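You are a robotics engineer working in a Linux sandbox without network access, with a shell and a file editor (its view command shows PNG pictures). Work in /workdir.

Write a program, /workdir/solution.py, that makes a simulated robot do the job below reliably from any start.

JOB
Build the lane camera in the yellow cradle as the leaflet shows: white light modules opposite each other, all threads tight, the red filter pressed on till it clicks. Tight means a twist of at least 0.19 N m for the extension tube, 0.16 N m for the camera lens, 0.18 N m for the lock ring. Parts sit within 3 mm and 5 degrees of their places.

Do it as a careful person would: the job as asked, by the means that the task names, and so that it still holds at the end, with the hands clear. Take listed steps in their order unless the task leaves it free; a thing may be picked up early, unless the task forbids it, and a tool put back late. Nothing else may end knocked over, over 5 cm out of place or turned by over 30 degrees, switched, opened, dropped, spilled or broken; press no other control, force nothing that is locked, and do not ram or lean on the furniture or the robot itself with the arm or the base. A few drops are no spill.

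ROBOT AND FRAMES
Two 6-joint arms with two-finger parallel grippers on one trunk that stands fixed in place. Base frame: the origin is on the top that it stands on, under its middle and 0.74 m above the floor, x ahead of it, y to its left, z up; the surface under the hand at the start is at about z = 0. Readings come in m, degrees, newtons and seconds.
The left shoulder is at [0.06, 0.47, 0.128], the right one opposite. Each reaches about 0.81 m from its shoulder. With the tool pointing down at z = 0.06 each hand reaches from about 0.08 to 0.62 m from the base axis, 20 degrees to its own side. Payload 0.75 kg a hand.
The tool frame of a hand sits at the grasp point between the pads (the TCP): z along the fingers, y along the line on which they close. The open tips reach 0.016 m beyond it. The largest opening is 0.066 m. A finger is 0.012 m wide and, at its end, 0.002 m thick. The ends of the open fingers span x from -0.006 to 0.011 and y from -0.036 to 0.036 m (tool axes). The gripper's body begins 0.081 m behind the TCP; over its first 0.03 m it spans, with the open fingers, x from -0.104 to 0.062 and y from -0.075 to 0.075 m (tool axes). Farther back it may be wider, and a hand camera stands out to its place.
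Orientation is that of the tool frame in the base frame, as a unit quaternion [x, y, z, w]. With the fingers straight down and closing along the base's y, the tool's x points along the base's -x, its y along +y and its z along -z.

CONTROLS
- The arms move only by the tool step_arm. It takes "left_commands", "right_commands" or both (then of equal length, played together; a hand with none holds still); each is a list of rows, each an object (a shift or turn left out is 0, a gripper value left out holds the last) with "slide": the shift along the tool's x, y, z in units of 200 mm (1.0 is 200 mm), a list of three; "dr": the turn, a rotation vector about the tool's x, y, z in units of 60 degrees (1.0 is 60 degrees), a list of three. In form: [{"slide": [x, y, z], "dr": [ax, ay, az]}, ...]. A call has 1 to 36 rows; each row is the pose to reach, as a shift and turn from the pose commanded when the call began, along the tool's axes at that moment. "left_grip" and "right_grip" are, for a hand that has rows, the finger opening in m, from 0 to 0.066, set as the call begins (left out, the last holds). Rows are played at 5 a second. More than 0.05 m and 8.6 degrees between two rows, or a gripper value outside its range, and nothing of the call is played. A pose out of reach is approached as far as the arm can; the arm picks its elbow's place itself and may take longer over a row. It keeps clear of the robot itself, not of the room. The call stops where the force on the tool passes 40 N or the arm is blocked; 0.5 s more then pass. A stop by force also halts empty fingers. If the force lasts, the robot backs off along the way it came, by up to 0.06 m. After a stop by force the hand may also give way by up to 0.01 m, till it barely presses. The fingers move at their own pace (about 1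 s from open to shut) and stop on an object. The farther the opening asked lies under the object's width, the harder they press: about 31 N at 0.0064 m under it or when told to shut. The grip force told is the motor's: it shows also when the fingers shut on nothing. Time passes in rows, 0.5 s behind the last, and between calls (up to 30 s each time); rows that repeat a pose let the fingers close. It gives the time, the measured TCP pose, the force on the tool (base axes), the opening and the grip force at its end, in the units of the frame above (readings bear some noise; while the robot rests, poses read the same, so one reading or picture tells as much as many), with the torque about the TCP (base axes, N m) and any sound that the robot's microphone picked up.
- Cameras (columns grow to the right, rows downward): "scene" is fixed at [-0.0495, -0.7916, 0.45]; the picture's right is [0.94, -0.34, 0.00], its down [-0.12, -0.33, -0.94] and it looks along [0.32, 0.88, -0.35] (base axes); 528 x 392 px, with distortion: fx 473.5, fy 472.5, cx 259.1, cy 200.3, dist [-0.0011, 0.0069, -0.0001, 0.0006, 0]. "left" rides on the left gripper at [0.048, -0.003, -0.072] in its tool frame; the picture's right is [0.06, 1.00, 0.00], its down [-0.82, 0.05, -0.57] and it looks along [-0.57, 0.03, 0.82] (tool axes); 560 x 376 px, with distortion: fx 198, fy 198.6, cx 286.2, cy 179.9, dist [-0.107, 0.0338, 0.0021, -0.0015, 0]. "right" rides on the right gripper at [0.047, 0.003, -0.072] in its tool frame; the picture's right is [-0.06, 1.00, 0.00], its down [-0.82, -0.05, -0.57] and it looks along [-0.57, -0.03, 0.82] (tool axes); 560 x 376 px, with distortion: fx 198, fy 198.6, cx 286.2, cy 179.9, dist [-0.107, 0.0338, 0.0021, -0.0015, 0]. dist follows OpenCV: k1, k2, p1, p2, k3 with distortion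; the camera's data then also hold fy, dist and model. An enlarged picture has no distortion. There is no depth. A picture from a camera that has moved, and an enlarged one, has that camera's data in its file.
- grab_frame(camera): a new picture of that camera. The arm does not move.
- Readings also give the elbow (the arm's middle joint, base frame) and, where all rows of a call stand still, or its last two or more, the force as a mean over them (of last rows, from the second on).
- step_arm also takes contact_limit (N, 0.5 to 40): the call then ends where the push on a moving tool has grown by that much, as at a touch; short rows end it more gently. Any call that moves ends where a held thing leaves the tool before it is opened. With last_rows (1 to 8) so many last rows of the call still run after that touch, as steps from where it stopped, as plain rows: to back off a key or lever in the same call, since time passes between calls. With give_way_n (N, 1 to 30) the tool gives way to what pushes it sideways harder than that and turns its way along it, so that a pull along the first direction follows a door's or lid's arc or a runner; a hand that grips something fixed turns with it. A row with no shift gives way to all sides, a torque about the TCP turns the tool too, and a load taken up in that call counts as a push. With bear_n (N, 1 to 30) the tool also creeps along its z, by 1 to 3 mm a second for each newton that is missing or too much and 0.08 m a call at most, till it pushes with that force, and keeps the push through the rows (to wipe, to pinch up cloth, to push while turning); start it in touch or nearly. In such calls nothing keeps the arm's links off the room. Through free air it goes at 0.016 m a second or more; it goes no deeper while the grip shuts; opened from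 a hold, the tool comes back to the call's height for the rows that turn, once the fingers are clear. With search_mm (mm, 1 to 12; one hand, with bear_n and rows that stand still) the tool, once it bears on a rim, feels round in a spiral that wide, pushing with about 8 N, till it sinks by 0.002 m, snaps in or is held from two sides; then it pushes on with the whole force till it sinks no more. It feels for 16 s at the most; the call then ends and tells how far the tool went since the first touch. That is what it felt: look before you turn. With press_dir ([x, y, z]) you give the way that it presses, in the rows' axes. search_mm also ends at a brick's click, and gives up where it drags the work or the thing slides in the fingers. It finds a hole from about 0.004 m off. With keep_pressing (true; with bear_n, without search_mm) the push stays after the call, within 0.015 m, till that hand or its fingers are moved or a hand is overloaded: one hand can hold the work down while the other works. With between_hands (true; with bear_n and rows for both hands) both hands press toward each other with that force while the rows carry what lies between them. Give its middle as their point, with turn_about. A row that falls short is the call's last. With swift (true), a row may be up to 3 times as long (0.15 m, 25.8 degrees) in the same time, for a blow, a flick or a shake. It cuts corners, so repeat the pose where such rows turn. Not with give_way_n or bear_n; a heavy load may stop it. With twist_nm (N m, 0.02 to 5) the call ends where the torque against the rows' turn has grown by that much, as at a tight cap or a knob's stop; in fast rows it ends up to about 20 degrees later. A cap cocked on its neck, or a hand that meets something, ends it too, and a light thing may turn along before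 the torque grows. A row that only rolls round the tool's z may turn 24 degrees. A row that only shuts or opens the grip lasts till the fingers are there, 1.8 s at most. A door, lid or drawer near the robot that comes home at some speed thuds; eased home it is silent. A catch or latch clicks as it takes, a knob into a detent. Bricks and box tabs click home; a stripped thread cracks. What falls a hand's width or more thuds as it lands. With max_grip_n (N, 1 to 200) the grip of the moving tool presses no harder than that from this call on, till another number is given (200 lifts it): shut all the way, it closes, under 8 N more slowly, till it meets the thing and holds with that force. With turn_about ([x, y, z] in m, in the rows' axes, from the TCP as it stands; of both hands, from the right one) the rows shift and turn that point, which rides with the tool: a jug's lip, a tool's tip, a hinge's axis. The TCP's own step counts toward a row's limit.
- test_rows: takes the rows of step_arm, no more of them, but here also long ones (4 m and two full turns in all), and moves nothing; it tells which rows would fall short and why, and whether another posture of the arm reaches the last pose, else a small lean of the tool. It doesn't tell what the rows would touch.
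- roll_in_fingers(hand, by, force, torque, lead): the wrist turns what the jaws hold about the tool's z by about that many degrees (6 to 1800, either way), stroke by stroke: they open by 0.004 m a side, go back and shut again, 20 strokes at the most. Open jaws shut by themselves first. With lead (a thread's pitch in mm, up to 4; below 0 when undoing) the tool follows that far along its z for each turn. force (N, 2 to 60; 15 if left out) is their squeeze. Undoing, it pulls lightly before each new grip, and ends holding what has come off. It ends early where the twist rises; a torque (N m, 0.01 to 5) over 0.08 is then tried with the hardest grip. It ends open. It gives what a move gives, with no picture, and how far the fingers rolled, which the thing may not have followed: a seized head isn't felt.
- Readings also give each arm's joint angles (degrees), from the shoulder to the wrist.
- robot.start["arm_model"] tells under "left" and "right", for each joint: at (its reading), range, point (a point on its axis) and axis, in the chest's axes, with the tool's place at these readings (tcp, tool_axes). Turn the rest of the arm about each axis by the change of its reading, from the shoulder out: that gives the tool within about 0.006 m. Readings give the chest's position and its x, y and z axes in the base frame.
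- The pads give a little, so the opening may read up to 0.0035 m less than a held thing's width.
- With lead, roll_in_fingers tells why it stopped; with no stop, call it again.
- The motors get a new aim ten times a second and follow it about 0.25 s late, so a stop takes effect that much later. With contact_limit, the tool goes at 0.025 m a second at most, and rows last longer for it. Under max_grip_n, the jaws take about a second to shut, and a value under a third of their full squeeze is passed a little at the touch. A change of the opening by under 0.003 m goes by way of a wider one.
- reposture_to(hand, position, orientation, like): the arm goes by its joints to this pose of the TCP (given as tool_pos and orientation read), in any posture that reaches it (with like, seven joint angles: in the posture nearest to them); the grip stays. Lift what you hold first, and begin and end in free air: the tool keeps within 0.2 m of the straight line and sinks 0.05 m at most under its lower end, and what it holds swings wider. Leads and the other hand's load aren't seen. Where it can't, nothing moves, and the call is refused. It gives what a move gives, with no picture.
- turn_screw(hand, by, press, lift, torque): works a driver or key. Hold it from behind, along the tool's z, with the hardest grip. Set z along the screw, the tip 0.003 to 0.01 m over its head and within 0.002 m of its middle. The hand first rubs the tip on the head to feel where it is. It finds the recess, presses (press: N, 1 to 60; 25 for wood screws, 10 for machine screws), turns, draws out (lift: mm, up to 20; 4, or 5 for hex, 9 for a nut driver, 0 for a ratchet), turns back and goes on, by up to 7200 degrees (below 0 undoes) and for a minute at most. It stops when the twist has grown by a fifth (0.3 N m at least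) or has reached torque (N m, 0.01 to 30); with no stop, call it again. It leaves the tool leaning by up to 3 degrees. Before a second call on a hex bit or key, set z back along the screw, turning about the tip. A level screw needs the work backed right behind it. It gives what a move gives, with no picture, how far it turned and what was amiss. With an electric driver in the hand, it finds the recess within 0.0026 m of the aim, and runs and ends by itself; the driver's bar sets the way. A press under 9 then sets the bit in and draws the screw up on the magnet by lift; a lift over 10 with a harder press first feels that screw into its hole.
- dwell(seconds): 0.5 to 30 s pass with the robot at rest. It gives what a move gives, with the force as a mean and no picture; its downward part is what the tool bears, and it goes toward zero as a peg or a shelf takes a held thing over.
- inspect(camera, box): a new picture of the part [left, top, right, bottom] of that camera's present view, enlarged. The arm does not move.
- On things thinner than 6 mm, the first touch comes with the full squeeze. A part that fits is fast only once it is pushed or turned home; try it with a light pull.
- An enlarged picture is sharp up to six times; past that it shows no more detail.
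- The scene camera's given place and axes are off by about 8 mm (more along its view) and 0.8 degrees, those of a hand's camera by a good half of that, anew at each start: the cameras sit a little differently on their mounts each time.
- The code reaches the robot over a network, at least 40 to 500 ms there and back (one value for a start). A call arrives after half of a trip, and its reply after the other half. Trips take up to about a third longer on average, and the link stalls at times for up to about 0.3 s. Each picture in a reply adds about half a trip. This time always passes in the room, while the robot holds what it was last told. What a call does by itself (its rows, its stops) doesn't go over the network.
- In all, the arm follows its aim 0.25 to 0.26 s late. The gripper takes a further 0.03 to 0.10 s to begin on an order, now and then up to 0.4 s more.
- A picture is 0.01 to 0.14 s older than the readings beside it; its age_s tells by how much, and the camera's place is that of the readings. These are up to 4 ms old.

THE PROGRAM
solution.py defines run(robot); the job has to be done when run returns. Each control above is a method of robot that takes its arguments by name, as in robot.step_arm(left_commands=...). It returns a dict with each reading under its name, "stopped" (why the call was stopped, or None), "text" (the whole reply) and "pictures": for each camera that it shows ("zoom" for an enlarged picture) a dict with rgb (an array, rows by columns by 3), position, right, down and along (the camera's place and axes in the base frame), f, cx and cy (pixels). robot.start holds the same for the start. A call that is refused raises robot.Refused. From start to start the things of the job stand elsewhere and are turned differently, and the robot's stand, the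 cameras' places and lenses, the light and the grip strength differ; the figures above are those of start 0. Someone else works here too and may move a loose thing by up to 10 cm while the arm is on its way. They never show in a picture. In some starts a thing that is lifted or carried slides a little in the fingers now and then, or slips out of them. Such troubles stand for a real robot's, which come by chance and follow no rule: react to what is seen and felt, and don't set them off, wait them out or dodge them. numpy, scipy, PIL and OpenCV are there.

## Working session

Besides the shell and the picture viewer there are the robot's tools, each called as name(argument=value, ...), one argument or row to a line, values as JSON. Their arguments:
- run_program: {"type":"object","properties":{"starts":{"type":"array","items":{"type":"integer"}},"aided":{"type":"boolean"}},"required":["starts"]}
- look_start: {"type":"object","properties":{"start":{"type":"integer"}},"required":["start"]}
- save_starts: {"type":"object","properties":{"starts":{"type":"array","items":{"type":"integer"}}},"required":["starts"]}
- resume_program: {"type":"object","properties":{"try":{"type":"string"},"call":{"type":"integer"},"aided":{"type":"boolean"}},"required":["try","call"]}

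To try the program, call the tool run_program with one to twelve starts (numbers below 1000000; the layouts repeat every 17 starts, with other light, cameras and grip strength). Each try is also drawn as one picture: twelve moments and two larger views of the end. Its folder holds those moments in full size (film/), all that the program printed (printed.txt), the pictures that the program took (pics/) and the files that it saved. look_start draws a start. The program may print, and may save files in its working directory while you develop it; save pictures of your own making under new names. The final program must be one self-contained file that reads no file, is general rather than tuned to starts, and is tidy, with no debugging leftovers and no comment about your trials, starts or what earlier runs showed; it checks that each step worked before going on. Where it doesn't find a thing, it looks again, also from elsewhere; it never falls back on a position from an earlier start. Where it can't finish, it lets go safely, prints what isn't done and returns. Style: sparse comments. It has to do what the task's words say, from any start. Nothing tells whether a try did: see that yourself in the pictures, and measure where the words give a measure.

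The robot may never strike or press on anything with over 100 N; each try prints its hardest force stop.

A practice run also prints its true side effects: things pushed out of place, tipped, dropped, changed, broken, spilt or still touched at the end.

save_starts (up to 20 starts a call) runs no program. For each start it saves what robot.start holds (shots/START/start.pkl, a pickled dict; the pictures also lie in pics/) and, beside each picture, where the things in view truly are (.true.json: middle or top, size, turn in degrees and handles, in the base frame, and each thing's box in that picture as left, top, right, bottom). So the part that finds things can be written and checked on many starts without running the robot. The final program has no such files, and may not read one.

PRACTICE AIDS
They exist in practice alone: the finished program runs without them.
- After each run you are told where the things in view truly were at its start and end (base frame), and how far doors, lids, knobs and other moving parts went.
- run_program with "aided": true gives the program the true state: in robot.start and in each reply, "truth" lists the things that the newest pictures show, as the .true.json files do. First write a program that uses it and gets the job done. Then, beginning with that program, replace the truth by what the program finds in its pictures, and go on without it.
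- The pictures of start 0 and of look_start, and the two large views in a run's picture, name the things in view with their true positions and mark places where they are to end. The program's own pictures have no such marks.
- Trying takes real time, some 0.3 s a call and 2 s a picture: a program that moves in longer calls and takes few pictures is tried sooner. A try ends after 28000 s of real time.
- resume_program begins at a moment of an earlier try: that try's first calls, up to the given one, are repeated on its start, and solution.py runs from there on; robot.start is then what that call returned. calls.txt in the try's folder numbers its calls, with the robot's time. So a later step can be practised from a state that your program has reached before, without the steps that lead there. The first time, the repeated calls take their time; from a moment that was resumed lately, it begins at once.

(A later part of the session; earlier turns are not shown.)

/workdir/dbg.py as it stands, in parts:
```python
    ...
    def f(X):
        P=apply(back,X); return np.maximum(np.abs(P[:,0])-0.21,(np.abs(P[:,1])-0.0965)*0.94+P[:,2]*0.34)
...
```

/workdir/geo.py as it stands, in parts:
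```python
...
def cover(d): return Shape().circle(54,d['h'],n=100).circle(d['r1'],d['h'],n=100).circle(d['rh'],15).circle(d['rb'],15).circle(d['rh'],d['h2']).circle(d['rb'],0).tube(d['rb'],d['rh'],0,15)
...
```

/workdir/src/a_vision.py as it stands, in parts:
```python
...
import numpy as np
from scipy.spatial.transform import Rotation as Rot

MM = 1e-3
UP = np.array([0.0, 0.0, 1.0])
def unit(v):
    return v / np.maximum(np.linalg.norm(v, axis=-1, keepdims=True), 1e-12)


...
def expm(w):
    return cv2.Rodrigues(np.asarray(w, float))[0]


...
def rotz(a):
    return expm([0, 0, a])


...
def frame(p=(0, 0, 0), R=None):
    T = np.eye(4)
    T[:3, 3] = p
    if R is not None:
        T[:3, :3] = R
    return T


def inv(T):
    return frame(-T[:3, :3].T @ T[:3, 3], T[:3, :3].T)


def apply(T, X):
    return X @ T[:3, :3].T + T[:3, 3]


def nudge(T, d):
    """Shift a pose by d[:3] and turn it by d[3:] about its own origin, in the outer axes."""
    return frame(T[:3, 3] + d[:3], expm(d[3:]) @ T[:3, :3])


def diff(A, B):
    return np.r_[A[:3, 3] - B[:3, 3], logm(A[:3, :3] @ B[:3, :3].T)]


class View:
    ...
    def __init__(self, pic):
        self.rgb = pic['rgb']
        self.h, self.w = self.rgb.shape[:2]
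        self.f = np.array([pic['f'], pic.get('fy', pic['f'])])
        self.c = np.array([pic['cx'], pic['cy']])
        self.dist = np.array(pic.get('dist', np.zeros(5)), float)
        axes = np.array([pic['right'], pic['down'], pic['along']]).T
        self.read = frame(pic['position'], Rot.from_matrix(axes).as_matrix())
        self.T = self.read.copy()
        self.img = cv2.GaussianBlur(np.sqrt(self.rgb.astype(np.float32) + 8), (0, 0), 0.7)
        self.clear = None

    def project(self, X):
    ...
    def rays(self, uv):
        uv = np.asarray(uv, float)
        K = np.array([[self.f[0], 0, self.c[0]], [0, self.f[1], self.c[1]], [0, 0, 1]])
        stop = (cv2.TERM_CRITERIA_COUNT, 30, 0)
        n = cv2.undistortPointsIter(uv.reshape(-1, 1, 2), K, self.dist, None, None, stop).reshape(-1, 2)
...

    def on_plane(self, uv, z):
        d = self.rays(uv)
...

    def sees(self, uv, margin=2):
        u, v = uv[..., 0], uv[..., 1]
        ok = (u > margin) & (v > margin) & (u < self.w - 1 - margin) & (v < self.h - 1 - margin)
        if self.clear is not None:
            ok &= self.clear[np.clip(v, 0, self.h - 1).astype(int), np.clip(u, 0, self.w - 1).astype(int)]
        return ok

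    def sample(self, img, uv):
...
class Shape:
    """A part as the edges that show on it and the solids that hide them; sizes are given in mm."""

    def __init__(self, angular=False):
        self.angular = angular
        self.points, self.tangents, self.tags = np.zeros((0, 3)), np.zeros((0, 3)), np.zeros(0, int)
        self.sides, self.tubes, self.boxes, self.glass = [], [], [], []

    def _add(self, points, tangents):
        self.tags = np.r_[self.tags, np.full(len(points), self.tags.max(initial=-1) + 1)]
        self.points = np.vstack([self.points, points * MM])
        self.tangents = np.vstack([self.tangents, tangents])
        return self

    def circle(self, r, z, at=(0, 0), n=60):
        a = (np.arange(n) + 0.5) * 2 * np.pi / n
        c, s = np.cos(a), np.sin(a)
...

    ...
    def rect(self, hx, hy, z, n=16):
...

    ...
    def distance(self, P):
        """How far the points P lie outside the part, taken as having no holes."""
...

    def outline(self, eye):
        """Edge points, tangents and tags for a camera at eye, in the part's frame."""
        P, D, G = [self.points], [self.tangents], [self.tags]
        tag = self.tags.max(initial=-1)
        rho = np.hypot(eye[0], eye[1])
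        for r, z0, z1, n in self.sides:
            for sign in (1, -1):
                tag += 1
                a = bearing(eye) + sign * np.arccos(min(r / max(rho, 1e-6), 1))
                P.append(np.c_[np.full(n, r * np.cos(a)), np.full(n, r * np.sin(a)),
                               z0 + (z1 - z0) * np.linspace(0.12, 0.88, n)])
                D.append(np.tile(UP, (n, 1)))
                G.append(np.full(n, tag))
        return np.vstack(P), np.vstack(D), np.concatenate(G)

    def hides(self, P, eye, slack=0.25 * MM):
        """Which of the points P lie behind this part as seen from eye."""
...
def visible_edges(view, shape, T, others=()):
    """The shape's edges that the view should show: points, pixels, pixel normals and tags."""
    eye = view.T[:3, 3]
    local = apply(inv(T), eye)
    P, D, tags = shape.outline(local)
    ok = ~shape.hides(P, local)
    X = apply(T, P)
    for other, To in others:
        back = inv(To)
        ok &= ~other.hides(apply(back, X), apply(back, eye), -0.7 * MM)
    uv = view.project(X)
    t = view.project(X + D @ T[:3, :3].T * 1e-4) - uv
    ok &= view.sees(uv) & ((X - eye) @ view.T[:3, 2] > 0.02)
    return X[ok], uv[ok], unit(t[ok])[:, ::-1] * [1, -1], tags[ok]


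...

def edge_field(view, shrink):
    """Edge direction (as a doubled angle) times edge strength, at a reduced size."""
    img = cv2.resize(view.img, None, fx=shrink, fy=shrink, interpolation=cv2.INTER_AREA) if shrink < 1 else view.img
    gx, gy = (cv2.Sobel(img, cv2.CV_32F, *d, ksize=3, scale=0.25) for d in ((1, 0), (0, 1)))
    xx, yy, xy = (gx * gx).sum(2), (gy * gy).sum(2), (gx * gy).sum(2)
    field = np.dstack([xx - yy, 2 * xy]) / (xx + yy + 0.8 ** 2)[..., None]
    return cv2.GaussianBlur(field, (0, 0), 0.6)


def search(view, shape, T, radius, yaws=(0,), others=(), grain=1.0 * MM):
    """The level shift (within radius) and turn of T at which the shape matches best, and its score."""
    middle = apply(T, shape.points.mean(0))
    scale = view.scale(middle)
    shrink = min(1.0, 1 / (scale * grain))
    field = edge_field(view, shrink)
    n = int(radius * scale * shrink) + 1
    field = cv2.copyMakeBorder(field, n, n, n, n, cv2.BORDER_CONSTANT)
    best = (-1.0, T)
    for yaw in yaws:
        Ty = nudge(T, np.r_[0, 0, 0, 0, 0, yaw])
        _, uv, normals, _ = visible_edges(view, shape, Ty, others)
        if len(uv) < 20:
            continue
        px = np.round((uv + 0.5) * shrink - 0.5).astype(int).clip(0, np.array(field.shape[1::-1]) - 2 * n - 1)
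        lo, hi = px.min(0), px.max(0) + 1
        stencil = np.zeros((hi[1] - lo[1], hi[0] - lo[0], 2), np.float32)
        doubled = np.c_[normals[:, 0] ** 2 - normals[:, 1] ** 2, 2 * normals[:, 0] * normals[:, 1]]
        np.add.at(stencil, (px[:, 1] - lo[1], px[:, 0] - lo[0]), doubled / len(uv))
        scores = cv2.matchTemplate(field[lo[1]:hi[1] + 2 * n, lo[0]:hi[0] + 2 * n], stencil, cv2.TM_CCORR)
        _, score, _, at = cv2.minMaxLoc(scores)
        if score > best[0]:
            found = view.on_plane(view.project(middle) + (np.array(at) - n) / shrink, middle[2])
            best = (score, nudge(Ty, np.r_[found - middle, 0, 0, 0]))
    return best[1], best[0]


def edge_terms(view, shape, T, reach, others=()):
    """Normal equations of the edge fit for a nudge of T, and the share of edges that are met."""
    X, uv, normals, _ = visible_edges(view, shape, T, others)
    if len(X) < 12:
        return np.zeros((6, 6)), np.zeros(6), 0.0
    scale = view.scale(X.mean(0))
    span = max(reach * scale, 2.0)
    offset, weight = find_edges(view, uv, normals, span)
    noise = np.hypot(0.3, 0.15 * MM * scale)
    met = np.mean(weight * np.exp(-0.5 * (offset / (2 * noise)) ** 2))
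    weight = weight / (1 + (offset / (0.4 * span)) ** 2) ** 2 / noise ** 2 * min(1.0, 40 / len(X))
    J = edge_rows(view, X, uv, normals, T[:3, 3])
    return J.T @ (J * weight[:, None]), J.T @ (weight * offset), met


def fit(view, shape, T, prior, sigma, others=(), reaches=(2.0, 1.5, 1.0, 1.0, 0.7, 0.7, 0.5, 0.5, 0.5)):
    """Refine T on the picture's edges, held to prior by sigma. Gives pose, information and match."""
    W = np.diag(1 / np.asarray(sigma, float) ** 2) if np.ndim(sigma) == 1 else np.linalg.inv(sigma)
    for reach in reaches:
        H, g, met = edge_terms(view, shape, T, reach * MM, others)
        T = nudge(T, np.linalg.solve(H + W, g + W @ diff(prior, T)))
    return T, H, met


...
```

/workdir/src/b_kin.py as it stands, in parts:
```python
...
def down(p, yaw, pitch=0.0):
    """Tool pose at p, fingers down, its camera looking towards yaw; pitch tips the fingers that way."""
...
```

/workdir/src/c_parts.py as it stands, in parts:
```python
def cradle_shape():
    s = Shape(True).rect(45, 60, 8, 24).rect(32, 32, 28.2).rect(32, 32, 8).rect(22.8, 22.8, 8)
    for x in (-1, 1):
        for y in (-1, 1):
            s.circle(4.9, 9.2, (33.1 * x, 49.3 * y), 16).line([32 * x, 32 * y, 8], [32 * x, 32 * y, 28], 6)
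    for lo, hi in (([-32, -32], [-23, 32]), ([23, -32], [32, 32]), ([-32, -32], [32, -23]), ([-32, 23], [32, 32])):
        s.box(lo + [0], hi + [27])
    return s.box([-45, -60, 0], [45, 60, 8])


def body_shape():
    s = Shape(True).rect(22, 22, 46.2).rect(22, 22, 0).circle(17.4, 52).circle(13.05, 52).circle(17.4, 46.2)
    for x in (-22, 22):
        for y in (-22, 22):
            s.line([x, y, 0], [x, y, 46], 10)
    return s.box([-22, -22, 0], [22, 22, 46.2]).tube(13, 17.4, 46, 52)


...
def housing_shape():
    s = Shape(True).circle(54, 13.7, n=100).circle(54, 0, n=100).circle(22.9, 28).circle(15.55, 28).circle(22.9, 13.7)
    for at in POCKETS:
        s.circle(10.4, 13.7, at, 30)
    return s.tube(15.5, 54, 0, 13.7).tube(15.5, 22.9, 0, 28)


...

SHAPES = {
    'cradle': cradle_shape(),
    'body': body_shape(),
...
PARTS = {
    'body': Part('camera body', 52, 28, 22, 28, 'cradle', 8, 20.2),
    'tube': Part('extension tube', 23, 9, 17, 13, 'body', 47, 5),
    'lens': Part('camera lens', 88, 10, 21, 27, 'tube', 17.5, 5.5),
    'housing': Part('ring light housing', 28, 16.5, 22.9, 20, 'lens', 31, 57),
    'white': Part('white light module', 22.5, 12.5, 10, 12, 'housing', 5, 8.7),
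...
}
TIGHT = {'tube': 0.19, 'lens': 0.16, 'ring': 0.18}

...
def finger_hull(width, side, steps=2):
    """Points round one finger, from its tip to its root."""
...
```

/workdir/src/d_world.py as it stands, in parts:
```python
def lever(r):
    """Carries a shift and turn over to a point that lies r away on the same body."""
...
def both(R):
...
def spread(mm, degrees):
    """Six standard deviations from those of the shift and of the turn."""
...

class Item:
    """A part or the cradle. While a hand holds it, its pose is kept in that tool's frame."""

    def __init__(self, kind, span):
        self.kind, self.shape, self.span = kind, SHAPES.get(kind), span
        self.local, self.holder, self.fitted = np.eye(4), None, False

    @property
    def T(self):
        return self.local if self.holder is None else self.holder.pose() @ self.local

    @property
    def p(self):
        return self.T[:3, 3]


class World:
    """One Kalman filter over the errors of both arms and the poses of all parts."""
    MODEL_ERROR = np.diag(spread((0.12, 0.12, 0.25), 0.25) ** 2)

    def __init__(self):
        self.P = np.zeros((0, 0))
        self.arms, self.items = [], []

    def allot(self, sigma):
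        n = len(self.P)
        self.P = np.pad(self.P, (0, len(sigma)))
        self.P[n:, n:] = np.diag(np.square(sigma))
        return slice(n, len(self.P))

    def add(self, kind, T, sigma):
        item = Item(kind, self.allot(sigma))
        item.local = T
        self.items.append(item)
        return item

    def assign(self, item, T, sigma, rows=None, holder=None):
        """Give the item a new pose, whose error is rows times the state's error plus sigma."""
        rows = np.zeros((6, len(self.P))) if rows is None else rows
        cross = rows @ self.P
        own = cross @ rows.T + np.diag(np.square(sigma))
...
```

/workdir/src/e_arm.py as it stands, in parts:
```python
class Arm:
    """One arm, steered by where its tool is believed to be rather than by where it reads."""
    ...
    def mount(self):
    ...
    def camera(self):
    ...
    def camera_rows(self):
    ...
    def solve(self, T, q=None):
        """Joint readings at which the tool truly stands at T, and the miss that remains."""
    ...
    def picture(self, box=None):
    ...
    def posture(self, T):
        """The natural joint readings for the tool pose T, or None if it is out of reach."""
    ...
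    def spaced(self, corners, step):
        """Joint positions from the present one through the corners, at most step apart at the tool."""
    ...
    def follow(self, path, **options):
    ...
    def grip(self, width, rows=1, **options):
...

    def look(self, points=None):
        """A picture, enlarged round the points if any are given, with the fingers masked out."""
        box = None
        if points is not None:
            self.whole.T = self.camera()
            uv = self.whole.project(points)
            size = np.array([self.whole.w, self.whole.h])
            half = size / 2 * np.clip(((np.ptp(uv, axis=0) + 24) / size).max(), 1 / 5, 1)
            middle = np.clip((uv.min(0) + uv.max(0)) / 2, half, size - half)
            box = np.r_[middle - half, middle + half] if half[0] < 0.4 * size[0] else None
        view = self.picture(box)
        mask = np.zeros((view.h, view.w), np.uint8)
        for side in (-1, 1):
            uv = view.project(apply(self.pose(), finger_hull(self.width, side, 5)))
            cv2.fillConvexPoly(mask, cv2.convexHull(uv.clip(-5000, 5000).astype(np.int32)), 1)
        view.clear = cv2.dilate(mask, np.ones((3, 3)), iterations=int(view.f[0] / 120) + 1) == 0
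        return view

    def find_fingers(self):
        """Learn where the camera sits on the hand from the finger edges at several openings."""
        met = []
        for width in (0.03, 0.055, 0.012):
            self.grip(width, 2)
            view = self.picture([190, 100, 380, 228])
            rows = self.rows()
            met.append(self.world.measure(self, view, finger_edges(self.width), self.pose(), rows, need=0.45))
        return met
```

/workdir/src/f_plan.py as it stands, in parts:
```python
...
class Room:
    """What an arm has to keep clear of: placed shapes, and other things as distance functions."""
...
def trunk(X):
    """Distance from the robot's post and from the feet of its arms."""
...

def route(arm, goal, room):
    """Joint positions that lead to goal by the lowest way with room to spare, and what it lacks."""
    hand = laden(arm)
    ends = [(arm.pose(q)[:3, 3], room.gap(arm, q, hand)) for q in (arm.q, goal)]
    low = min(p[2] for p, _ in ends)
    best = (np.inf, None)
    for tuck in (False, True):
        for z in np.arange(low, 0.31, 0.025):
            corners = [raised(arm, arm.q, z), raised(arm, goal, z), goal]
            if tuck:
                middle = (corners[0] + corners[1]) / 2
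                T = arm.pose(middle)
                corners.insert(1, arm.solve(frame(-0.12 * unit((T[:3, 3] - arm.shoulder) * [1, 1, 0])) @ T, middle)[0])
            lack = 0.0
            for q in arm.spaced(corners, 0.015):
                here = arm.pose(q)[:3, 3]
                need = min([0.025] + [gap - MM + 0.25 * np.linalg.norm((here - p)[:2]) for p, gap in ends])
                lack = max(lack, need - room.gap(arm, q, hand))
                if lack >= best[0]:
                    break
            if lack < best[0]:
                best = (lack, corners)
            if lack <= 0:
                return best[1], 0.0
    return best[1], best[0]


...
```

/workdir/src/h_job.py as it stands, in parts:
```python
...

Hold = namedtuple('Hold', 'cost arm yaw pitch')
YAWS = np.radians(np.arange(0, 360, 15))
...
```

View /workdir/tmp/a.png

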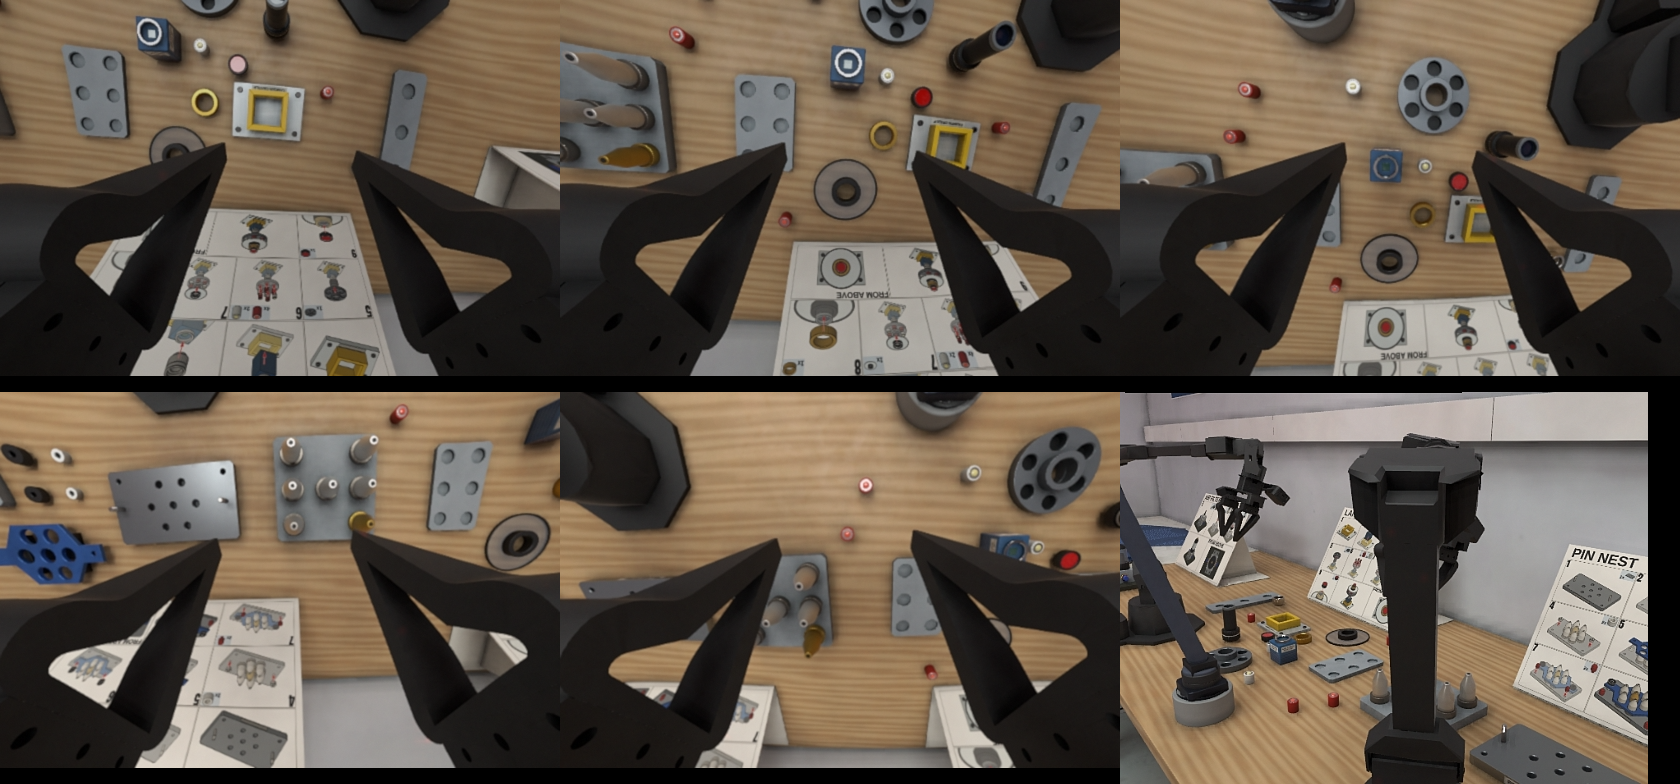

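```bash
cd /workdir && cp -r src tmp/src_v1 && python3 - <<'EOF'
import re
s=open('src/a_vision.py').read()
s=s.replace("from scipy.spatial.transform import Rotation as Rot\n","from scipy import ndimage\nfrom scipy.spatial.transform import Rotation as Rot\n")
s=s.replace("        self.clear = None\n","        self.clear, self.fields = np.ones((self.h, self.w), bool), {}\n")
s=s.replace("""        if self.clear is not None:
            ok &= self.clear[np.clip(v, 0, self.h - 1).astype(int), np.clip(u, 0, self.w - 1).astype(int)]
        return ok
""","""        return ok & self.at(self.clear, uv)

    def at(self, img, uv):
        return img[np.clip(uv[..., 1] + 0.5, 0, self.h - 1).astype(int), np.clip(uv[..., 0] + 0.5, 0, self.w - 1).astype(int)]

    def hull(self, X, grow=0):
        \"\"\"The pixels within the outline of the points X, grown by so many pixels.\"\"\"
        mask = np.zeros((self.h, self.w), np.uint8)
        if ((X - self.T[:3, 3]) @ self.T[:3, 2]).min() > 0.005:
            corners = cv2.convexHull(np.round(self.project(X)).clip(-5000, 5000).astype(np.int32))
            cv2.fillConvexPoly(mask, corners, 1)
            cv2.polylines(mask, [corners], True, 1, 2 * int(grow) + 1)
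        return mask > 0
""")
s=s.replace("""    def __init__(self, angular=False):
        self.angular = angular
        self.points, self.tangents, self.tags = np.zeros((0, 3)), np.zeros((0, 3)), np.zeros(0, int)
""","""    def __init__(self, fold=0):
        self.fold = fold  # how often it repeats in a turn; 0 if it is round
        self.points, self.tangents = np.zeros((0, 3)), np.zeros((0, 3))
""")
s=s.replace("        self.tags = np.r_[self.tags, np.full(len(points), self.tags.max(initial=-1) + 1)]\n","")
s=s.replace("""        self.tangents = np.vstack([self.tangents, tangents])
""","""        self.tangents = np.vstack([self.tangents, tangents])
        self.middle = (self.points.min(0) + self.points.max(0)) / 2
        self.radius = np.linalg.norm(self.points - self.middle, axis=1).max()
""")
s=s.replace('''        """Edge points, tangents and tags for a camera at eye, in the part's frame."""
        P, D, G = [self.points], [self.tangents], [self.tags]
        tag = self.tags.max(initial=-1)
''','''        """Edge points and tangents for a camera at eye, in the part's frame."""
        P, D = [self.points], [self.tangents]
''')
s=s.replace("                tag += 1\n","").replace("                G.append(np.full(n, tag))\n","").replace("np.vstack(D), np.concatenate(G)","np.vstack(D)")
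s=s.replace("points, pixels, pixel normals and tags.","points, pixels and pixel normals.").replace("P, D, tags = shape.outline","P, D = shape.outline").replace(" * [1, -1], tags[ok]"," * [1, -1]")
s=s.replace("X, uv, normals, _ = visible_edges","X, uv, normals = visible_edges")
a=s.index("def edge_field"); b=s.index("def edge_terms")
s=s[:a]+'''def edge_field(view, shrink):
    """Edge direction (as a doubled angle) times edge strength, at a reduced size."""
    if shrink not in view.fields:
        img = cv2.resize(view.img, None, fx=shrink, fy=shrink, interpolation=cv2.INTER_AREA)
        gx, gy = (cv2.Sobel(img, cv2.CV_32F, *d, ksize=3, scale=0.25) for d in ((1, 0), (0, 1)))
        xx, yy, xy = (gx * gx).sum(2), (gy * gy).sum(2), (gx * gy).sum(2)
        field = np.dstack([xx - yy, 2 * xy]) / (xx + yy + 0.8 ** 2)[..., None]
        view.fields[shrink] = cv2.GaussianBlur(field, (0, 0), 0.6)
    return view.fields[shrink]


def search(view, shape, poses, radius, others=(), grain=MM):
    """The score of the pose that matches best after a level shift within radius, and that shifted pose."""
    scale = view.scale(apply(poses[0], shape.middle))
    shrink = min(1.0, max(round(1 / (scale * grain), 2), 0.05))
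    n = int(radius * scale * shrink) + 1
    field = cv2.copyMakeBorder(edge_field(view, shrink), n, n, n, n, cv2.BORDER_CONSTANT)
    best = (-1.0, poses[0])
    for T in poses:
        _, uv, normals = visible_edges(view, shape, T, others)
        if len(uv) < 20:
            continue
        px = np.round((uv + 0.5) * shrink - 0.5).astype(int).clip(0, np.array(field.shape[1::-1]) - 2 * n - 1)
        lo, hi = px.min(0), px.max(0) + 1
        stencil = np.zeros((hi[1] - lo[1], hi[0] - lo[0], 2), np.float32)
        doubled = np.c_[normals[:, 0] ** 2 - normals[:, 1] ** 2, 2 * normals[:, 0] * normals[:, 1]]
        np.add.at(stencil, (px[:, 1] - lo[1], px[:, 0] - lo[0]), doubled / len(uv))
        scores = cv2.matchTemplate(field[lo[1]:hi[1] + 2 * n, lo[0]:hi[0] + 2 * n], stencil, cv2.TM_CCORR)
        _, score, _, at = cv2.minMaxLoc(scores)
        if score > best[0]:
            middle = apply(T, shape.middle)
            found = view.on_plane(view.project(middle) + (np.array(at) - n) / shrink, middle[2])
            best = (score, frame(found - middle) @ T)
    return best


def turned(shape, T, w):
    """T turned about the shape's middle by the rotation vector w."""
    middle = apply(T, shape.middle)
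    return frame(middle, expm(w)) @ frame(-middle) @ T


'''+s[b:]
a=s.index("def fit(")
s=s[:a]+'''def fit(view, shape, T, prior, S, others=(), grain=MM):
    """Refine T on the picture's edges, held to prior with covariance S. Gives pose, information and match."""
    W = np.linalg.inv(S)
    for reach in np.r_[np.geomspace(2 * grain, MM, 3 + int(grain / MM)), np.array([0.7, 0.7, 0.5, 0.5, 0.5]) * MM]:
        H, g, met = edge_terms(view, shape, T, reach, others)
        T = nudge(T, np.linalg.solve(H + W, g + W @ diff(prior, T)))
    return T, H, met


def locate(view, shape, T, S, others=()):
    """Fit a shape whose expected pose T has covariance S, searching first if that is wide."""
    if len(visible_edges(view, shape, T, others)[0]) < 20:
        return T, np.zeros((6, 6)), 0.0
    middle, size = apply(T, shape.middle), shape.radius
    G = np.c_[np.eye(3), np.cross(middle - T[:3, 3], np.eye(3))]
    sight = middle - view.T[:3, 3]
    ray, C = unit(sight), G @ S @ G.T
    across = np.eye(3) - np.outer(ray, ray)
    wide = np.sqrt(np.linalg.eigvalsh(across @ C @ across)[-1])
    if wide < 0.8 * MM:
        return fit(view, shape, T, T, S, others)
    grain = max(MM, size / 40) if wide > 5 * MM else MM

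    def steps(sigma, step, most):
        n = min(int(2.5 * sigma / step), most)
        return np.arange(-n, n + 1) * step
    axis = T[:3, 2] if shape.fold else np.linalg.eigh(across_axis(T, S))[1][:, -1]
    poses = [turned(shape, frame(sight * k) @ T, axis * a)
             for k in steps(np.sqrt(ray @ C @ ray) / np.linalg.norm(sight), grain / size, 3)
             for a in steps(np.sqrt(axis @ S[3:, 3:] @ axis), 1.5 * grain / size, 10)]
    return fit(view, shape, search(view, shape, poses, 3.5 * wide + MM, others, grain)[1], T, S, others, grain)


def across_axis(T, S):
    """The covariance of the turns that tip the axis of T."""
    across = np.eye(3) - np.outer(T[:3, 2], T[:3, 2])
    return across @ S[3:, 3:] @ across
'''
open('src/a_vision.py','w').write(s)

s=open('src/c_parts.py').read()
s=s.replace("Shape(True).rect(45","Shape(2).rect(45").replace("Shape(True).rect(22","Shape(4).rect(22").replace("Shape(True).circle(54","Shape(6).circle(54")
s=s.replace('''SHAPES = {
''','''def holder_shape(hx, hy, z, r, holes):
    s = Shape(2).rect(hx, hy, z, 40).box([-hx, -hy, 0], [hx, hy, z])
    for at in holes:
        s.circle(r, z, at, 20)
    return s


SHAPES = {
    'module holder': holder_shape(44, 70, 9, 11.5, [(x, y) for x in (-25, 25) for y in (-50, 0, 50)]),
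    'optics holder': holder_shape(32, 108, 10, 14, [(0, -74), (0, 0), (0, 74)]),
''')
s=s.replace("TIGHT = {","ORDER = ['body', 'tube', 'lens', 'housing'] + 2 * ['white'] + 4 * ['red'] + ['cover', 'ring', 'filter']\nTIGHT = {")
open('src/c_parts.py','w').write(s)

s=open('src/d_world.py').read()
a=s.index("class Item")
s=s[:a]+'''class Item:
    """A thing on the bench. Its pose is kept in the frame of the hand or the part that holds it, if any."""

    def __init__(self, kind, world):
        self.kind, self.shape, self.world = kind, SHAPES[kind], world
        self.span = world.allot(spread(1, 1))
        self.local, self.holder, self.lost = np.eye(4), None, True

    def pose(self):
        return self.local if self.holder is None else self.holder.pose() @ self.local

    T = property(pose)

    @property
    def p(self):
        return self.T[:3, 3]

    @property
    def fitted(self):
        return isinstance(self.holder, Item)

    def points(self):
        return apply(self.T, self.shape.points)

    def rows(self):
        """How the pose in the base frame depends on the state."""
        A = np.zeros((6, len(self.world.P)))
        if self.holder is None:
            A[:, self.span] = np.eye(6)
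            return A
        base = self.holder.pose()
        A[:, self.span] = both(base[:3, :3])
        return A + lever(self.p - base[:3, 3]) @ self.holder.rows()


class World:
    """One Kalman filter over the errors of both arms, the poses of all things and the sizes they seem to have."""
    MODEL_ERROR = np.diag(spread((0.12, 0.12, 0.2), 0.3) ** 2)

    def __init__(self):
        self.P = np.zeros((0, 0))
        self.arms, self.sizes = [], dict.fromkeys(SHAPES, 0.0)
        self.allot(np.full(len(SHAPES), 0.008))
        self.items = [Item(kind, self) for kind in ['cradle', 'module holder', 'optics holder'] + ORDER]

    def allot(self, sigma):
        n = len(self.P)
        self.P = np.pad(self.P, (0, len(sigma)))
        self.P[n:, n:] = np.diag(np.square(sigma))
        return slice(n, len(self.P))

    def known(self):
        return [item for item in self.items if not item.lost]

    def near(self, p, without=None):
        return [(o.shape, o.T) for o in self.known() if o is not without and np.linalg.norm(o.p - p) < 0.17]

    def assign(self, item, T, sigma, rows=None, holder=None):
        """Give the item a new pose, whose error is rows times the state's error plus sigma."""
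        rows = np.zeros((6, len(self.P))) if rows is None else rows
        cross = rows @ self.P
        own = cross @ rows.T + np.diag(np.square(sigma))
        self.P[item.span], self.P[:, item.span] = cross, cross.T
        self.P[item.span, item.span] = own
        item.local, item.holder, item.lost = T, holder, False

    def loosen(self, item, sigma):
        self.P[item.span, item.span] += np.diag(np.square(sigma))

    def correct(self, A, S, H, change):
        """Take in a fit that moved the quantity A x (covariance S) by change, with information H."""
        gain = self.P @ A.T
        dx = gain @ np.linalg.solve(S, change)
        self.P -= gain @ np.linalg.solve(np.eye(len(S)) + H @ S, H) @ gain.T
        self.P = (self.P + self.P.T) / 2
        for kind, d in zip(SHAPES, dx):
            self.sizes[kind] += d
        for arm in self.arms:
            arm.errors += dx[arm.span]
        for item in self.items:
            item.local = nudge(item.local, dx[item.span])

    def doubt(self, arm, view, T, rows):
        """How the pose T, as the arm's camera sees it, depends on the state, and its covariance."""
        sight = T[:3, 3] - view.T[:3, 3]
        A = rows - lever(sight) @ arm.camera_rows()
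        depth = np.r_[0.003 * sight, 0, 0, 0]
        return A, A @ self.P @ A.T + self.MODEL_ERROR + np.outer(depth, depth)

    def measure(self, arm, view, shape, T, rows, others=(), need=0.5, start=None):
        """Find a shape expected at T in the arm's picture and learn from it. Gives the match."""
        A, S = self.doubt(arm, view, T, rows)
        found, H, met = locate(view, shape, T, S, others) if start is None else fit(view, shape, start, T, S, others)
        change = diff(found, T)
        if change @ np.linalg.solve(S, change) > 45:
            return min(met, need - 0.01)
        if met >= need:
            self.correct(A, S, H, change)
            view.T = arm.camera()
        return met

    def see(self, arm, view, item, start=None):
        sight, rows = item.p - view.T[:3, 3], item.rows()
        rows[:3, list(SHAPES).index(item.kind)] = sight
        T = frame(sight * self.sizes[item.kind]) @ item.T
        return self.measure(arm, view, item.shape, T, rows, self.near(item.p, item), start=start)
'''
open('src/d_world.py','w').write(s)

s=open('src/e_arm.py').read()
a=s.index("    def look(self, points=None):"); b=s.index("    def find_fingers")
s=s[:a]+'''    def look(self, points=None):
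        """A picture, enlarged round the points if any are given, with the fingers masked out."""
        box = None
        if points is not None:
            self.whole.T = self.camera()
            uv = self.whole.project(points)
            size = np.array([self.whole.w, self.whole.h])
            half = size / 2 * np.clip(((np.ptp(uv, axis=0) + 24) / size).max(), 1 / 5, 1)
            middle = np.clip((uv.min(0) + uv.max(0)) / 2, half, size - half)
            box = np.r_[middle - half, middle + half] if half[0] < 0.4 * size[0] else None
        view = self.picture(box)
        for side in (-1, 1):
            view.clear &= ~view.hull(apply(self.pose(), finger_hull(self.width, side, 5)), view.f[0] / 120 + 1)
        return view

'''+s[b:]
open('src/e_arm.py','w').write(s)
EOF
git init -q 2>/dev/null; mv src/g_bench.py src/h_bench.py; mv src/h_job.py src/i_job.py
cat > src/g_spot.py <<'EOF'


def tints(view):
    """Redness, yellowness and lightness of each pixel, on a log scale."""
    c = np.log(cv2.GaussianBlur(view.rgb.astype(np.float32), (0, 0), 0.8) + 6)
    return np.dstack([c[..., 0] - c[..., 1], c[..., 1] - c[..., 2], c.mean(2)])


def bench_tint(view):
    """The commonest tint of the bench before the robot."""
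    uv = view.project(np.array([(x, y, 0) for x in np.arange(0.08, 0.42, 0.005) for y in np.arange(-0.4, 0.4, 0.005)]))
    found = view.at(tints(view), uv[view.sees(uv)])
    return np.median(found[found[:, 2] > np.median(found[:, 2]) - 0.5], axis=0)


class Colours:
    """A picture sorted into bare bench and a few plain colours."""

    def __init__(self, view, wood):
        tint = tints(view)
        red, yellow, light = np.moveaxis(tint, 2, 0)

        def like(reference, slack):
            d = tint - reference
            return (np.hypot(d[..., 0] / 0.06, d[..., 1] / 0.09) < slack) & (d[..., 2] > -0.65 * slack)
        first = (like(wood, 1.3) & view.clear).astype(np.float32)[..., None]
        size = (int(view.f[0] / 8) * 2 + 1,) * 2
        local = (cv2.blur(tint * first, size) + 0.05 * wood) / (cv2.blur(first, size)[..., None] + 0.05)
        self.bare = like(local, 1.0) & view.clear
        self.red = red > 0.42
        self.yellow = (yellow > 0.5) & ~self.red
        self.blue = (red < -0.12) & (yellow < -0.12)
        self.dark = light < wood[2] - 0.8
        self.pale = (light > wood[2] - 0.3) & (red < 0.1) & (yellow < 0.15)


def blobs(view, colours, known):
    """Pixel outlines of whatever stands on the bench, could be one of the things, and isn't known yet."""
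    square = np.ones((3, 3), np.uint8)
    inside = cv2.erode(np.pad(view.clear[1:-1, 1:-1], 1).astype(np.uint8), square, iterations=2) > 0

    def split(mask):
        mask = cv2.morphologyEx(mask.astype(np.uint8), cv2.MORPH_CLOSE, square)
        labels, n = ndimage.label(cv2.morphologyEx(mask, cv2.MORPH_OPEN, square))
        for k in range(1, n + 1):
            if (labels == k).sum() > 20:
                yield labels == k

    def outline(mask):
        rim = (cv2.dilate(mask.astype(np.uint8), square, iterations=2) > 0) & ~mask
        uv = cv2.convexHull(np.argwhere(mask)[:, ::-1].astype(np.int32))[:, 0].astype(float)
        X = view.on_plane(uv, 0.01)
        x, y, _ = X.mean(0)
        width = np.linalg.norm(X[:, None] - X, axis=2).max()
        apart = (colours.bare | known)[rim].mean() > 0.35 and inside[rim].mean() > 0.7
        return X if apart and 0.012 < width < 0.27 and 0 < x < 0.66 and abs(y) < 0.66 and trunk(X).min() > -0.01 else None
    found = []
    for mask in split(inside & ~colours.bare & ~known):
        whole = outline(mask)
        found += [whole] if whole is not None else [outline(part) for part in split(mask & ~colours.pale)]
    return sorted([X for X in found if X is not None], key=lambda X: -np.linalg.norm(np.ptp(X, axis=0)))


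def rests(kind, p):
    """The ways in which a thing may rest at p, each as a list of poses."""
    shape = SHAPES[kind]
    step = 2 * max(MM, shape.radius / 25) / shape.radius
    yaws = np.arange(0, 2 * np.pi / shape.fold, step) if shape.fold else [0]
    ways = [[frame(p, rotz(a)) for a in yaws]]
    if kind in ('body', 'tube', 'lens', 'red', 'filter'):
        lying = frame(PARTS[kind].half * MM * UP, expm([0, np.pi / 2, 0])) @ frame(-shape.middle)
        ways.append([frame(p, rotz(a)) @ lying for a in np.arange(0, 2 * np.pi, step)])
    return ways


def rest_sigma(T, flat=True):
    """How far a part that rests at about T may be from there; flat if it has the bare bench to itself."""
    if abs(T[2, 2]) < 0.7:
        return spread((20, 20, 4), (5, 5, 10))
    return spread((20, 20, 0.2), (0.3, 0.3, 10)) if flat else spread((20, 20, 4), (4, 4, 10))


def appearance(view, colours, known, shape, T):
    """The shares of each colour on a shape at T, and how much of what surrounds it is background."""
    X, eye, back = apply(T, shape.points), view.T[:3, 3], inv(T)
    body, scale = view.hull(X), view.scale(X.mean(0))
    rim = view.hull(X, 5 * MM * scale + 1) & ~view.hull(X, 2 * MM * scale + 1) & view.clear
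    uv = np.argwhere(body & view.clear)[:, ::-1].astype(float)
    if len(uv) < 30 or not rim.any():
        return None
    uv = uv[::len(uv) // 500 + 1]
    solid = shape.hides(apply(back, eye + view.rays(uv)), apply(back, eye))
    uv = uv[solid] if solid.sum() > 10 else uv
    shares = {name: view.at(mask, uv).mean() for name, mask in vars(colours).items()}
    whole = view.sees(view.project(X)).mean()
    return dict(shares, apart=(colours.bare | known)[rim].mean(), whole=whole)


TELLTALES = {'cradle': ('yellow', 0.1), 'body': ('blue', 0.12), 'lens': ('dark', 0.35), 'ring': ('yellow', 0.25),
             'filter': ('red', 0.08), 'red': ('red', 0.12), 'white': ('pale', 0.2)}


def identify(view, colours, known, outline, S, others, floor):
    """The thing that best explains the part of the view round outline: score, kind, rough and fitted pose."""
    lo, hi = outline.min(0), outline.max(0)
    width = np.linalg.norm(outline[:, None] - outline, axis=2).max()
    p = (lo + hi) / 2 * [1, 1, 0]
    best = (0.0, None, None, None)
    for kind, shape in SHAPES.items():
        if kind == 'white' or shape.radius > 0.8 * width + 0.006:
            continue
        grain = max(MM, shape.radius / 25)
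        for poses in rests(kind, p):
            score, rough = search(view, shape, poses, max(width / 2 - 0.5 * shape.radius, 0) + 0.012, others, grain)
            if score < 0.12:
                continue
            prior = S + np.diag(rest_sigma(rough, kind not in PARTS or floor(rough[:3, 3])) ** 2)
            T, _, met = fit(view, shape, rough, rough, prior, others, grain)
            seen = appearance(view, colours, known, shape, T)
            if seen:
                name = 'white' if kind == 'red' and seen['red'] < 0.05 else kind
                colour, least = TELLTALES.get(name, ('bare', 0))
                score = met * min((1 - seen['bare']) / 0.6, 1) * min(seen['apart'] / 0.6, 1) * min(seen['whole'] / 0.7, 1)
                if score > best[0]:
                    best = (score, name if seen[colour] >= least else None, rough, T)
    return best


class Clutter:
    """Whatever else stands on the bench, carved from the pictures that show bare bench or known things past it."""
    CELL, CORNER, COUNT = 0.005, np.array([0.02, -0.66, 0.0]), (140, 265, 56)

    def __init__(self, sights):
        grid = np.moveaxis(np.indices(self.COUNT[:2] + (1,)), 0, -1)[:, :, 0] * self.CELL + self.CORNER
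        blocked = trunk(grid.reshape(-1, 3)).reshape(self.COUNT[:2]) > 0.03
        ever = np.zeros(self.COUNT[:2], bool)
        height = np.zeros(self.COUNT[:2])
        for z in np.arange(0, 0.28, 0.01):
            X = grid[blocked] + z * UP
            free, shown = np.zeros(len(X), bool), np.zeros(len(X), bool)
            for view, empty in sights:
                uv = view.project(X)
                ok = view.sees(uv) & ((X - view.T[:3, 3]) @ view.T[:3, 2] > 0.05)
                free |= ok & view.at(empty, uv)
                shown |= ok
            ever[blocked] |= shown
            blocked[blocked] = ~free
            height[blocked] = z + 0.01
        height = ndimage.grey_opening(np.where(ever, height, np.minimum(height, 0.1)), size=2)
        self.height = self.slope_leaflets(height, grid)
        solid = self.height[..., None] > np.arange(self.COUNT[2]) * self.CELL
        self.gaps = ndimage.distance_transform_edt(~solid) * self.CELL - self.CELL / 2

    def slope_leaflets(self, height, grid):
        """Tall things with a long straight foot are leaflets, which lean back from it."""
        foot = (height > 0) & ndimage.binary_dilation(height == 0)
        lines = cv2.HoughLinesP(ndimage.binary_dilation(foot, np.ones((2, 2))).astype(np.uint8), 1, np.pi / 360, 40,
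                                minLineLength=0.26 / self.CELL, maxLineGap=3)
        sloped = height.copy()
        for line in [] if lines is None else lines[:, 0]:
            a, b = grid[line[1], line[0]], grid[line[3], line[2]]
            along = unit(b - a)
            back = np.cross(UP, along) * np.sign(np.cross(UP, along) @ (a - [0.25, 0, 0]))
            s, d = (grid - a) @ along, (grid - a) @ back
            beside = (s > -0.01) & (s < np.linalg.norm(b - a) + 0.01)
            behind = beside & (d > 0.01) & (d < 0.09)
            if behind.any() and (height[behind] > 0.15).mean() > 0.7:
                sloped = np.where(beside & (d > -0.01) & (d < 0.1), np.minimum(sloped, 2.8 * np.maximum(d, 0.005)), sloped)
        return sloped

    def __call__(self, X):
        cells = (X - self.CORNER) / self.CELL
        outside = np.linalg.norm(cells - cells.clip(0, np.array(self.COUNT) - 1), axis=1) * self.CELL
        return np.hypot(ndimage.map_coordinates(self.gaps, cells.T, order=1, mode='nearest').clip(0), outside)
EOF
cat > src/h_bench.py <<'EOF'


class Retry(Exception):
    """Something is not as it should be; the step has to be begun again."""


class Impossible(Exception):
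    """The job can't be taken any further."""


# x, y, z, yaw and pitch of the left tool, from which its camera covers its half of the bench.
SURVEY = [(0.25, 0.05, 0.27, -80, 0), (0.30, 0.14, 0.28, -95, 0), (0.28, 0.27, 0.29, -85, 0), (0.30, 0.41, 0.29, -95, 0),
          (0.20, 0.18, 0.22, 10, 0), (0.33, 0.22, 0.22, -170, -8)]
SECOND_SURVEY = [(0.15, 0.10, 0.24, -20, -12), (0.36, 0.12, 0.22, -10, 5), (0.38, 0.33, 0.24, 0, 10),
                 (0.20, 0.36, 0.22, -160, 0), (0.30, 0.40, 0.27, 75, 10), (0.30, 0.03, 0.17, -90, 10)]


class Bench:
    """The arms and what they know of the things before them."""

    def __init__(self, robot):
        self.robot, self.world = robot, World()
        self.arms = [Arm(robot, side, self.world) for side in ('left', 'right')]
        self.fixed, self.parked, self.wood, self.sights, self.strange = [trunk], set(), {}, [], []

    def of(self, kind):
        return [item for item in self.world.items if item.kind == kind]

    def missing(self):
        return [item for item in self.world.items if item.lost and 'holder' not in item.kind]

    def room(self, without=(), extra=()):
        solids = [(i.shape, i.T) for i in self.world.known() if i.holder not in self.arms and i not in without]
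        return Room(solids + list(extra), self.fixed)

    def travel(self, arm, T, low=0.0):
        q = arm.posture(T)
        if q is None:
            raise Retry('out of reach')
        corners, lack = route(arm, q, self.room(), low)
        self.parked.discard(arm)
        reply = arm.follow(arm.spaced(corners, 0.03))
        return lack, reply['stopped']

    def park(self, arm):
        if arm not in self.parked:
            self.travel(arm, down([0.24, 0.88 * arm.shoulder[1], 0.24], 0))
            self.parked.add(arm)

    def take_turn(self, arm):
        for other in self.arms:
            if other is not arm:
                self.park(other)

    def look(self, arm, items=()):
        """Take a picture of the items, or a whole one, and learn from every known thing in it."""
        view = arm.look(np.vstack([item.points() for item in items]) if items else None)
        rest = [i for i in self.world.known() if i not in items and (i.holder is arm or i.holder not in self.arms)
                and np.linalg.norm(i.p - view.T[:3, 3]) < 0.5]
        rest.sort(key=lambda i: -i.shape.radius * (0.5 if 'holder' in i.kind else 1))
        return view, {item: self.world.see(arm, view, item) for item in list(items) + rest}

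    def explained(self, view, without=()):
        """The pixels that known things cover."""
        mask = np.zeros((view.h, view.w), bool)
        for item in self.world.known():
            if item not in without:
                mask |= view.hull(item.points(), 4 * MM * view.scale(item.p) + 1)
        return mask

    def on_bare_bench(self, p, margin=0.025):
        return all(i.shape.distance(apply(inv(i.T), p[None] * [1, 1, 0]))[0] > margin
                   for i in self.world.known() if i.kind not in PARTS)

    def examine(self, arm, outline):
        """Look closely at something unknown, and take it in if it is one of the missing things."""
        view = arm.look(np.vstack([outline + d for d in ((0.01, 0.01, -0.01), (-0.01, -0.01, 0))]))
        colours, p = Colours(view, self.wood[arm]), outline.mean(0)
        for _ in range(7):
            S = self.world.doubt(arm, view, frame(p), 0)[1]
            score, kind, rough, T = identify(view, colours, self.explained(view), outline, S, self.world.near(p), self.on_bare_bench)
            twins = [i for i in self.world.known() if kind and np.linalg.norm(apply(i.T, i.shape.middle) - apply(T, SHAPES[kind].middle)) < 0.015]
            item = next((i for i in self.of(kind) if i.lost), None)
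            if score < 0.55 or item is None or any(i.kind in PARTS for i in twins):
                break
            self.world.assign(item, rough, rest_sigma(rough, kind not in PARTS or self.on_bare_bench(rough[:3, 3])))
            item.lost = self.world.see(arm, view, item, start=T) < 0.5
            if item.lost or item.shape.radius > 0.42 * np.linalg.norm(np.ptp(outline, axis=0)) and kind in PARTS:
                break
        self.strange.append(p)

    def scan(self, arm):
        """Take a whole picture; note what has gone from its place and examine what is new."""
        view, met = self.look(arm)
        colours = Colours(view, self.wood.setdefault(arm, bench_tint(view)) if arm not in self.wood else self.wood[arm])
        for item in met:
            if item.kind in PARTS and item.holder is None and met[item] < 0.4:
                seen = appearance(view, colours, colours.bare, item.shape, item.T)
                item.lost = bool(seen) and seen['whole'] > 0.9 and seen['bare'] > 0.85
        for outline in blobs(view, colours, self.explained(view)):
            p = outline.mean(0)
            tried = sum(np.linalg.norm(p - s) < 0.025 for s in self.strange)
            if self.missing() and tried < 2 and not view.at(self.explained(view), view.project(outline)).all():
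                self.examine(arm, outline)
                view.T = arm.camera()
        return view, colours

    def survey(self, poses, until_found=False):
        """Scan from the poses with each arm in turn. Gives the pictures, for a map of the bench."""
        sights = []
        for arm in sorted(self.arms, key=lambda a: a in self.parked):
            side = np.sign(arm.shoulder[1])
            for x, y, z, yaw, pitch in poses:
                T = down([x, side * y, z], side * np.radians(yaw), np.radians(pitch))
                if until_found and not self.missing() or arm.posture(T) is None:
                    continue
                self.take_turn(arm)
                self.travel(arm, T)
                if arm not in self.wood:
                    arm.find_fingers()
                    arm.grip(0.066, 2)
                sights.append((arm, arm.q, *self.scan(arm)))
        return sights

    def explore(self):
        sights = self.survey(SURVEY)
        self.strange.clear()
        sights += self.survey(SECOND_SURVEY, True)
        for arm, q, view, _ in sights:
            view.T = arm.pose(q) @ arm.mount()
        square = np.ones((3, 3), np.uint8)
        self.fixed.append(Clutter([(view, cv2.erode((colours.bare | self.explained(view)).astype(np.uint8), square) > 0)
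                                   for _, _, view, colours in sights]))
EOF
python3 - <<'EOF'
s=open('/workdir/src/f_plan.py').read()
s=s.replace("def route(arm, goal, room):","def route(arm, goal, room, low=0.0):").replace("    low = min(p[2] for p, _ in ends)\n","    low = max(low, min(p[2] for p, _ in ends))\n")
open('/workdir/src/f_plan.py','w').write(s)
s=open('/workdir/src/i_job.py').read()
s="\n\n"+s[s.index("Hold = namedtuple"):]
open('/workdir/src/i_job.py','w').write(s)
EOF
cat fake.py
```

```text
# dry run of the planning with a perfect fake robot (no pictures)
import sys,pickle,glob,time,numpy as np
import solution as S
from solution import *
class Fake(S.Dev):
    def look(s,arm,items=()): pass
    def say(s,*a): pass
    def fasten(s,arm,item,pocket):
        s.release(arm); item.local=s.seat(item.kind,pocket); arm.shift(headroom(item.kind,item.T)*UP)
    def set_down(s,arm,foot,yaw,axis=UP):
        it=arm.held; super().set_down(arm,foot,yaw,axis); it.local[:3,3]=foot
def play(a,path,grip=None,**o):
    rows=a.rows_for(path,[a.lean]*len(path)); last=np.eye(4); assert 1<=len(rows)<=36
    for r in rows:
        T=frame(np.array(r['slide'])*.2,expm(np.array(r['dr'])*np.pi/3)); d=diff(T,last); last=T
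        if np.linalg.norm(d[:3])>.05 or np.linalg.norm(d[3:])>np.radians(8.6): print('ROW TOO LONG',d)
    a.q=path[-1]; a.width=grip if grip else a.width
    if grip==0: a.width=0.03
    return {'stopped':None}
S.Arm.play=play
for n in sys.argv[1:]:
    class R: start=pickle.load(open(glob.glob(f'runs/00[567]_start{n}/data.pkl')[0],'rb'))[0]
    print('=====',n); t=time.time(); j=Fake(R); j.init_truth()
    try:
        j.make_room()
        for k in('body','tube','lens','housing','white','white','red','red','red','red','cover','ring','filter'): j.step(k)
    except (Impossible,Retry) as e: print('FAIL',repr(e))
    print('time',time.time()-t)
```

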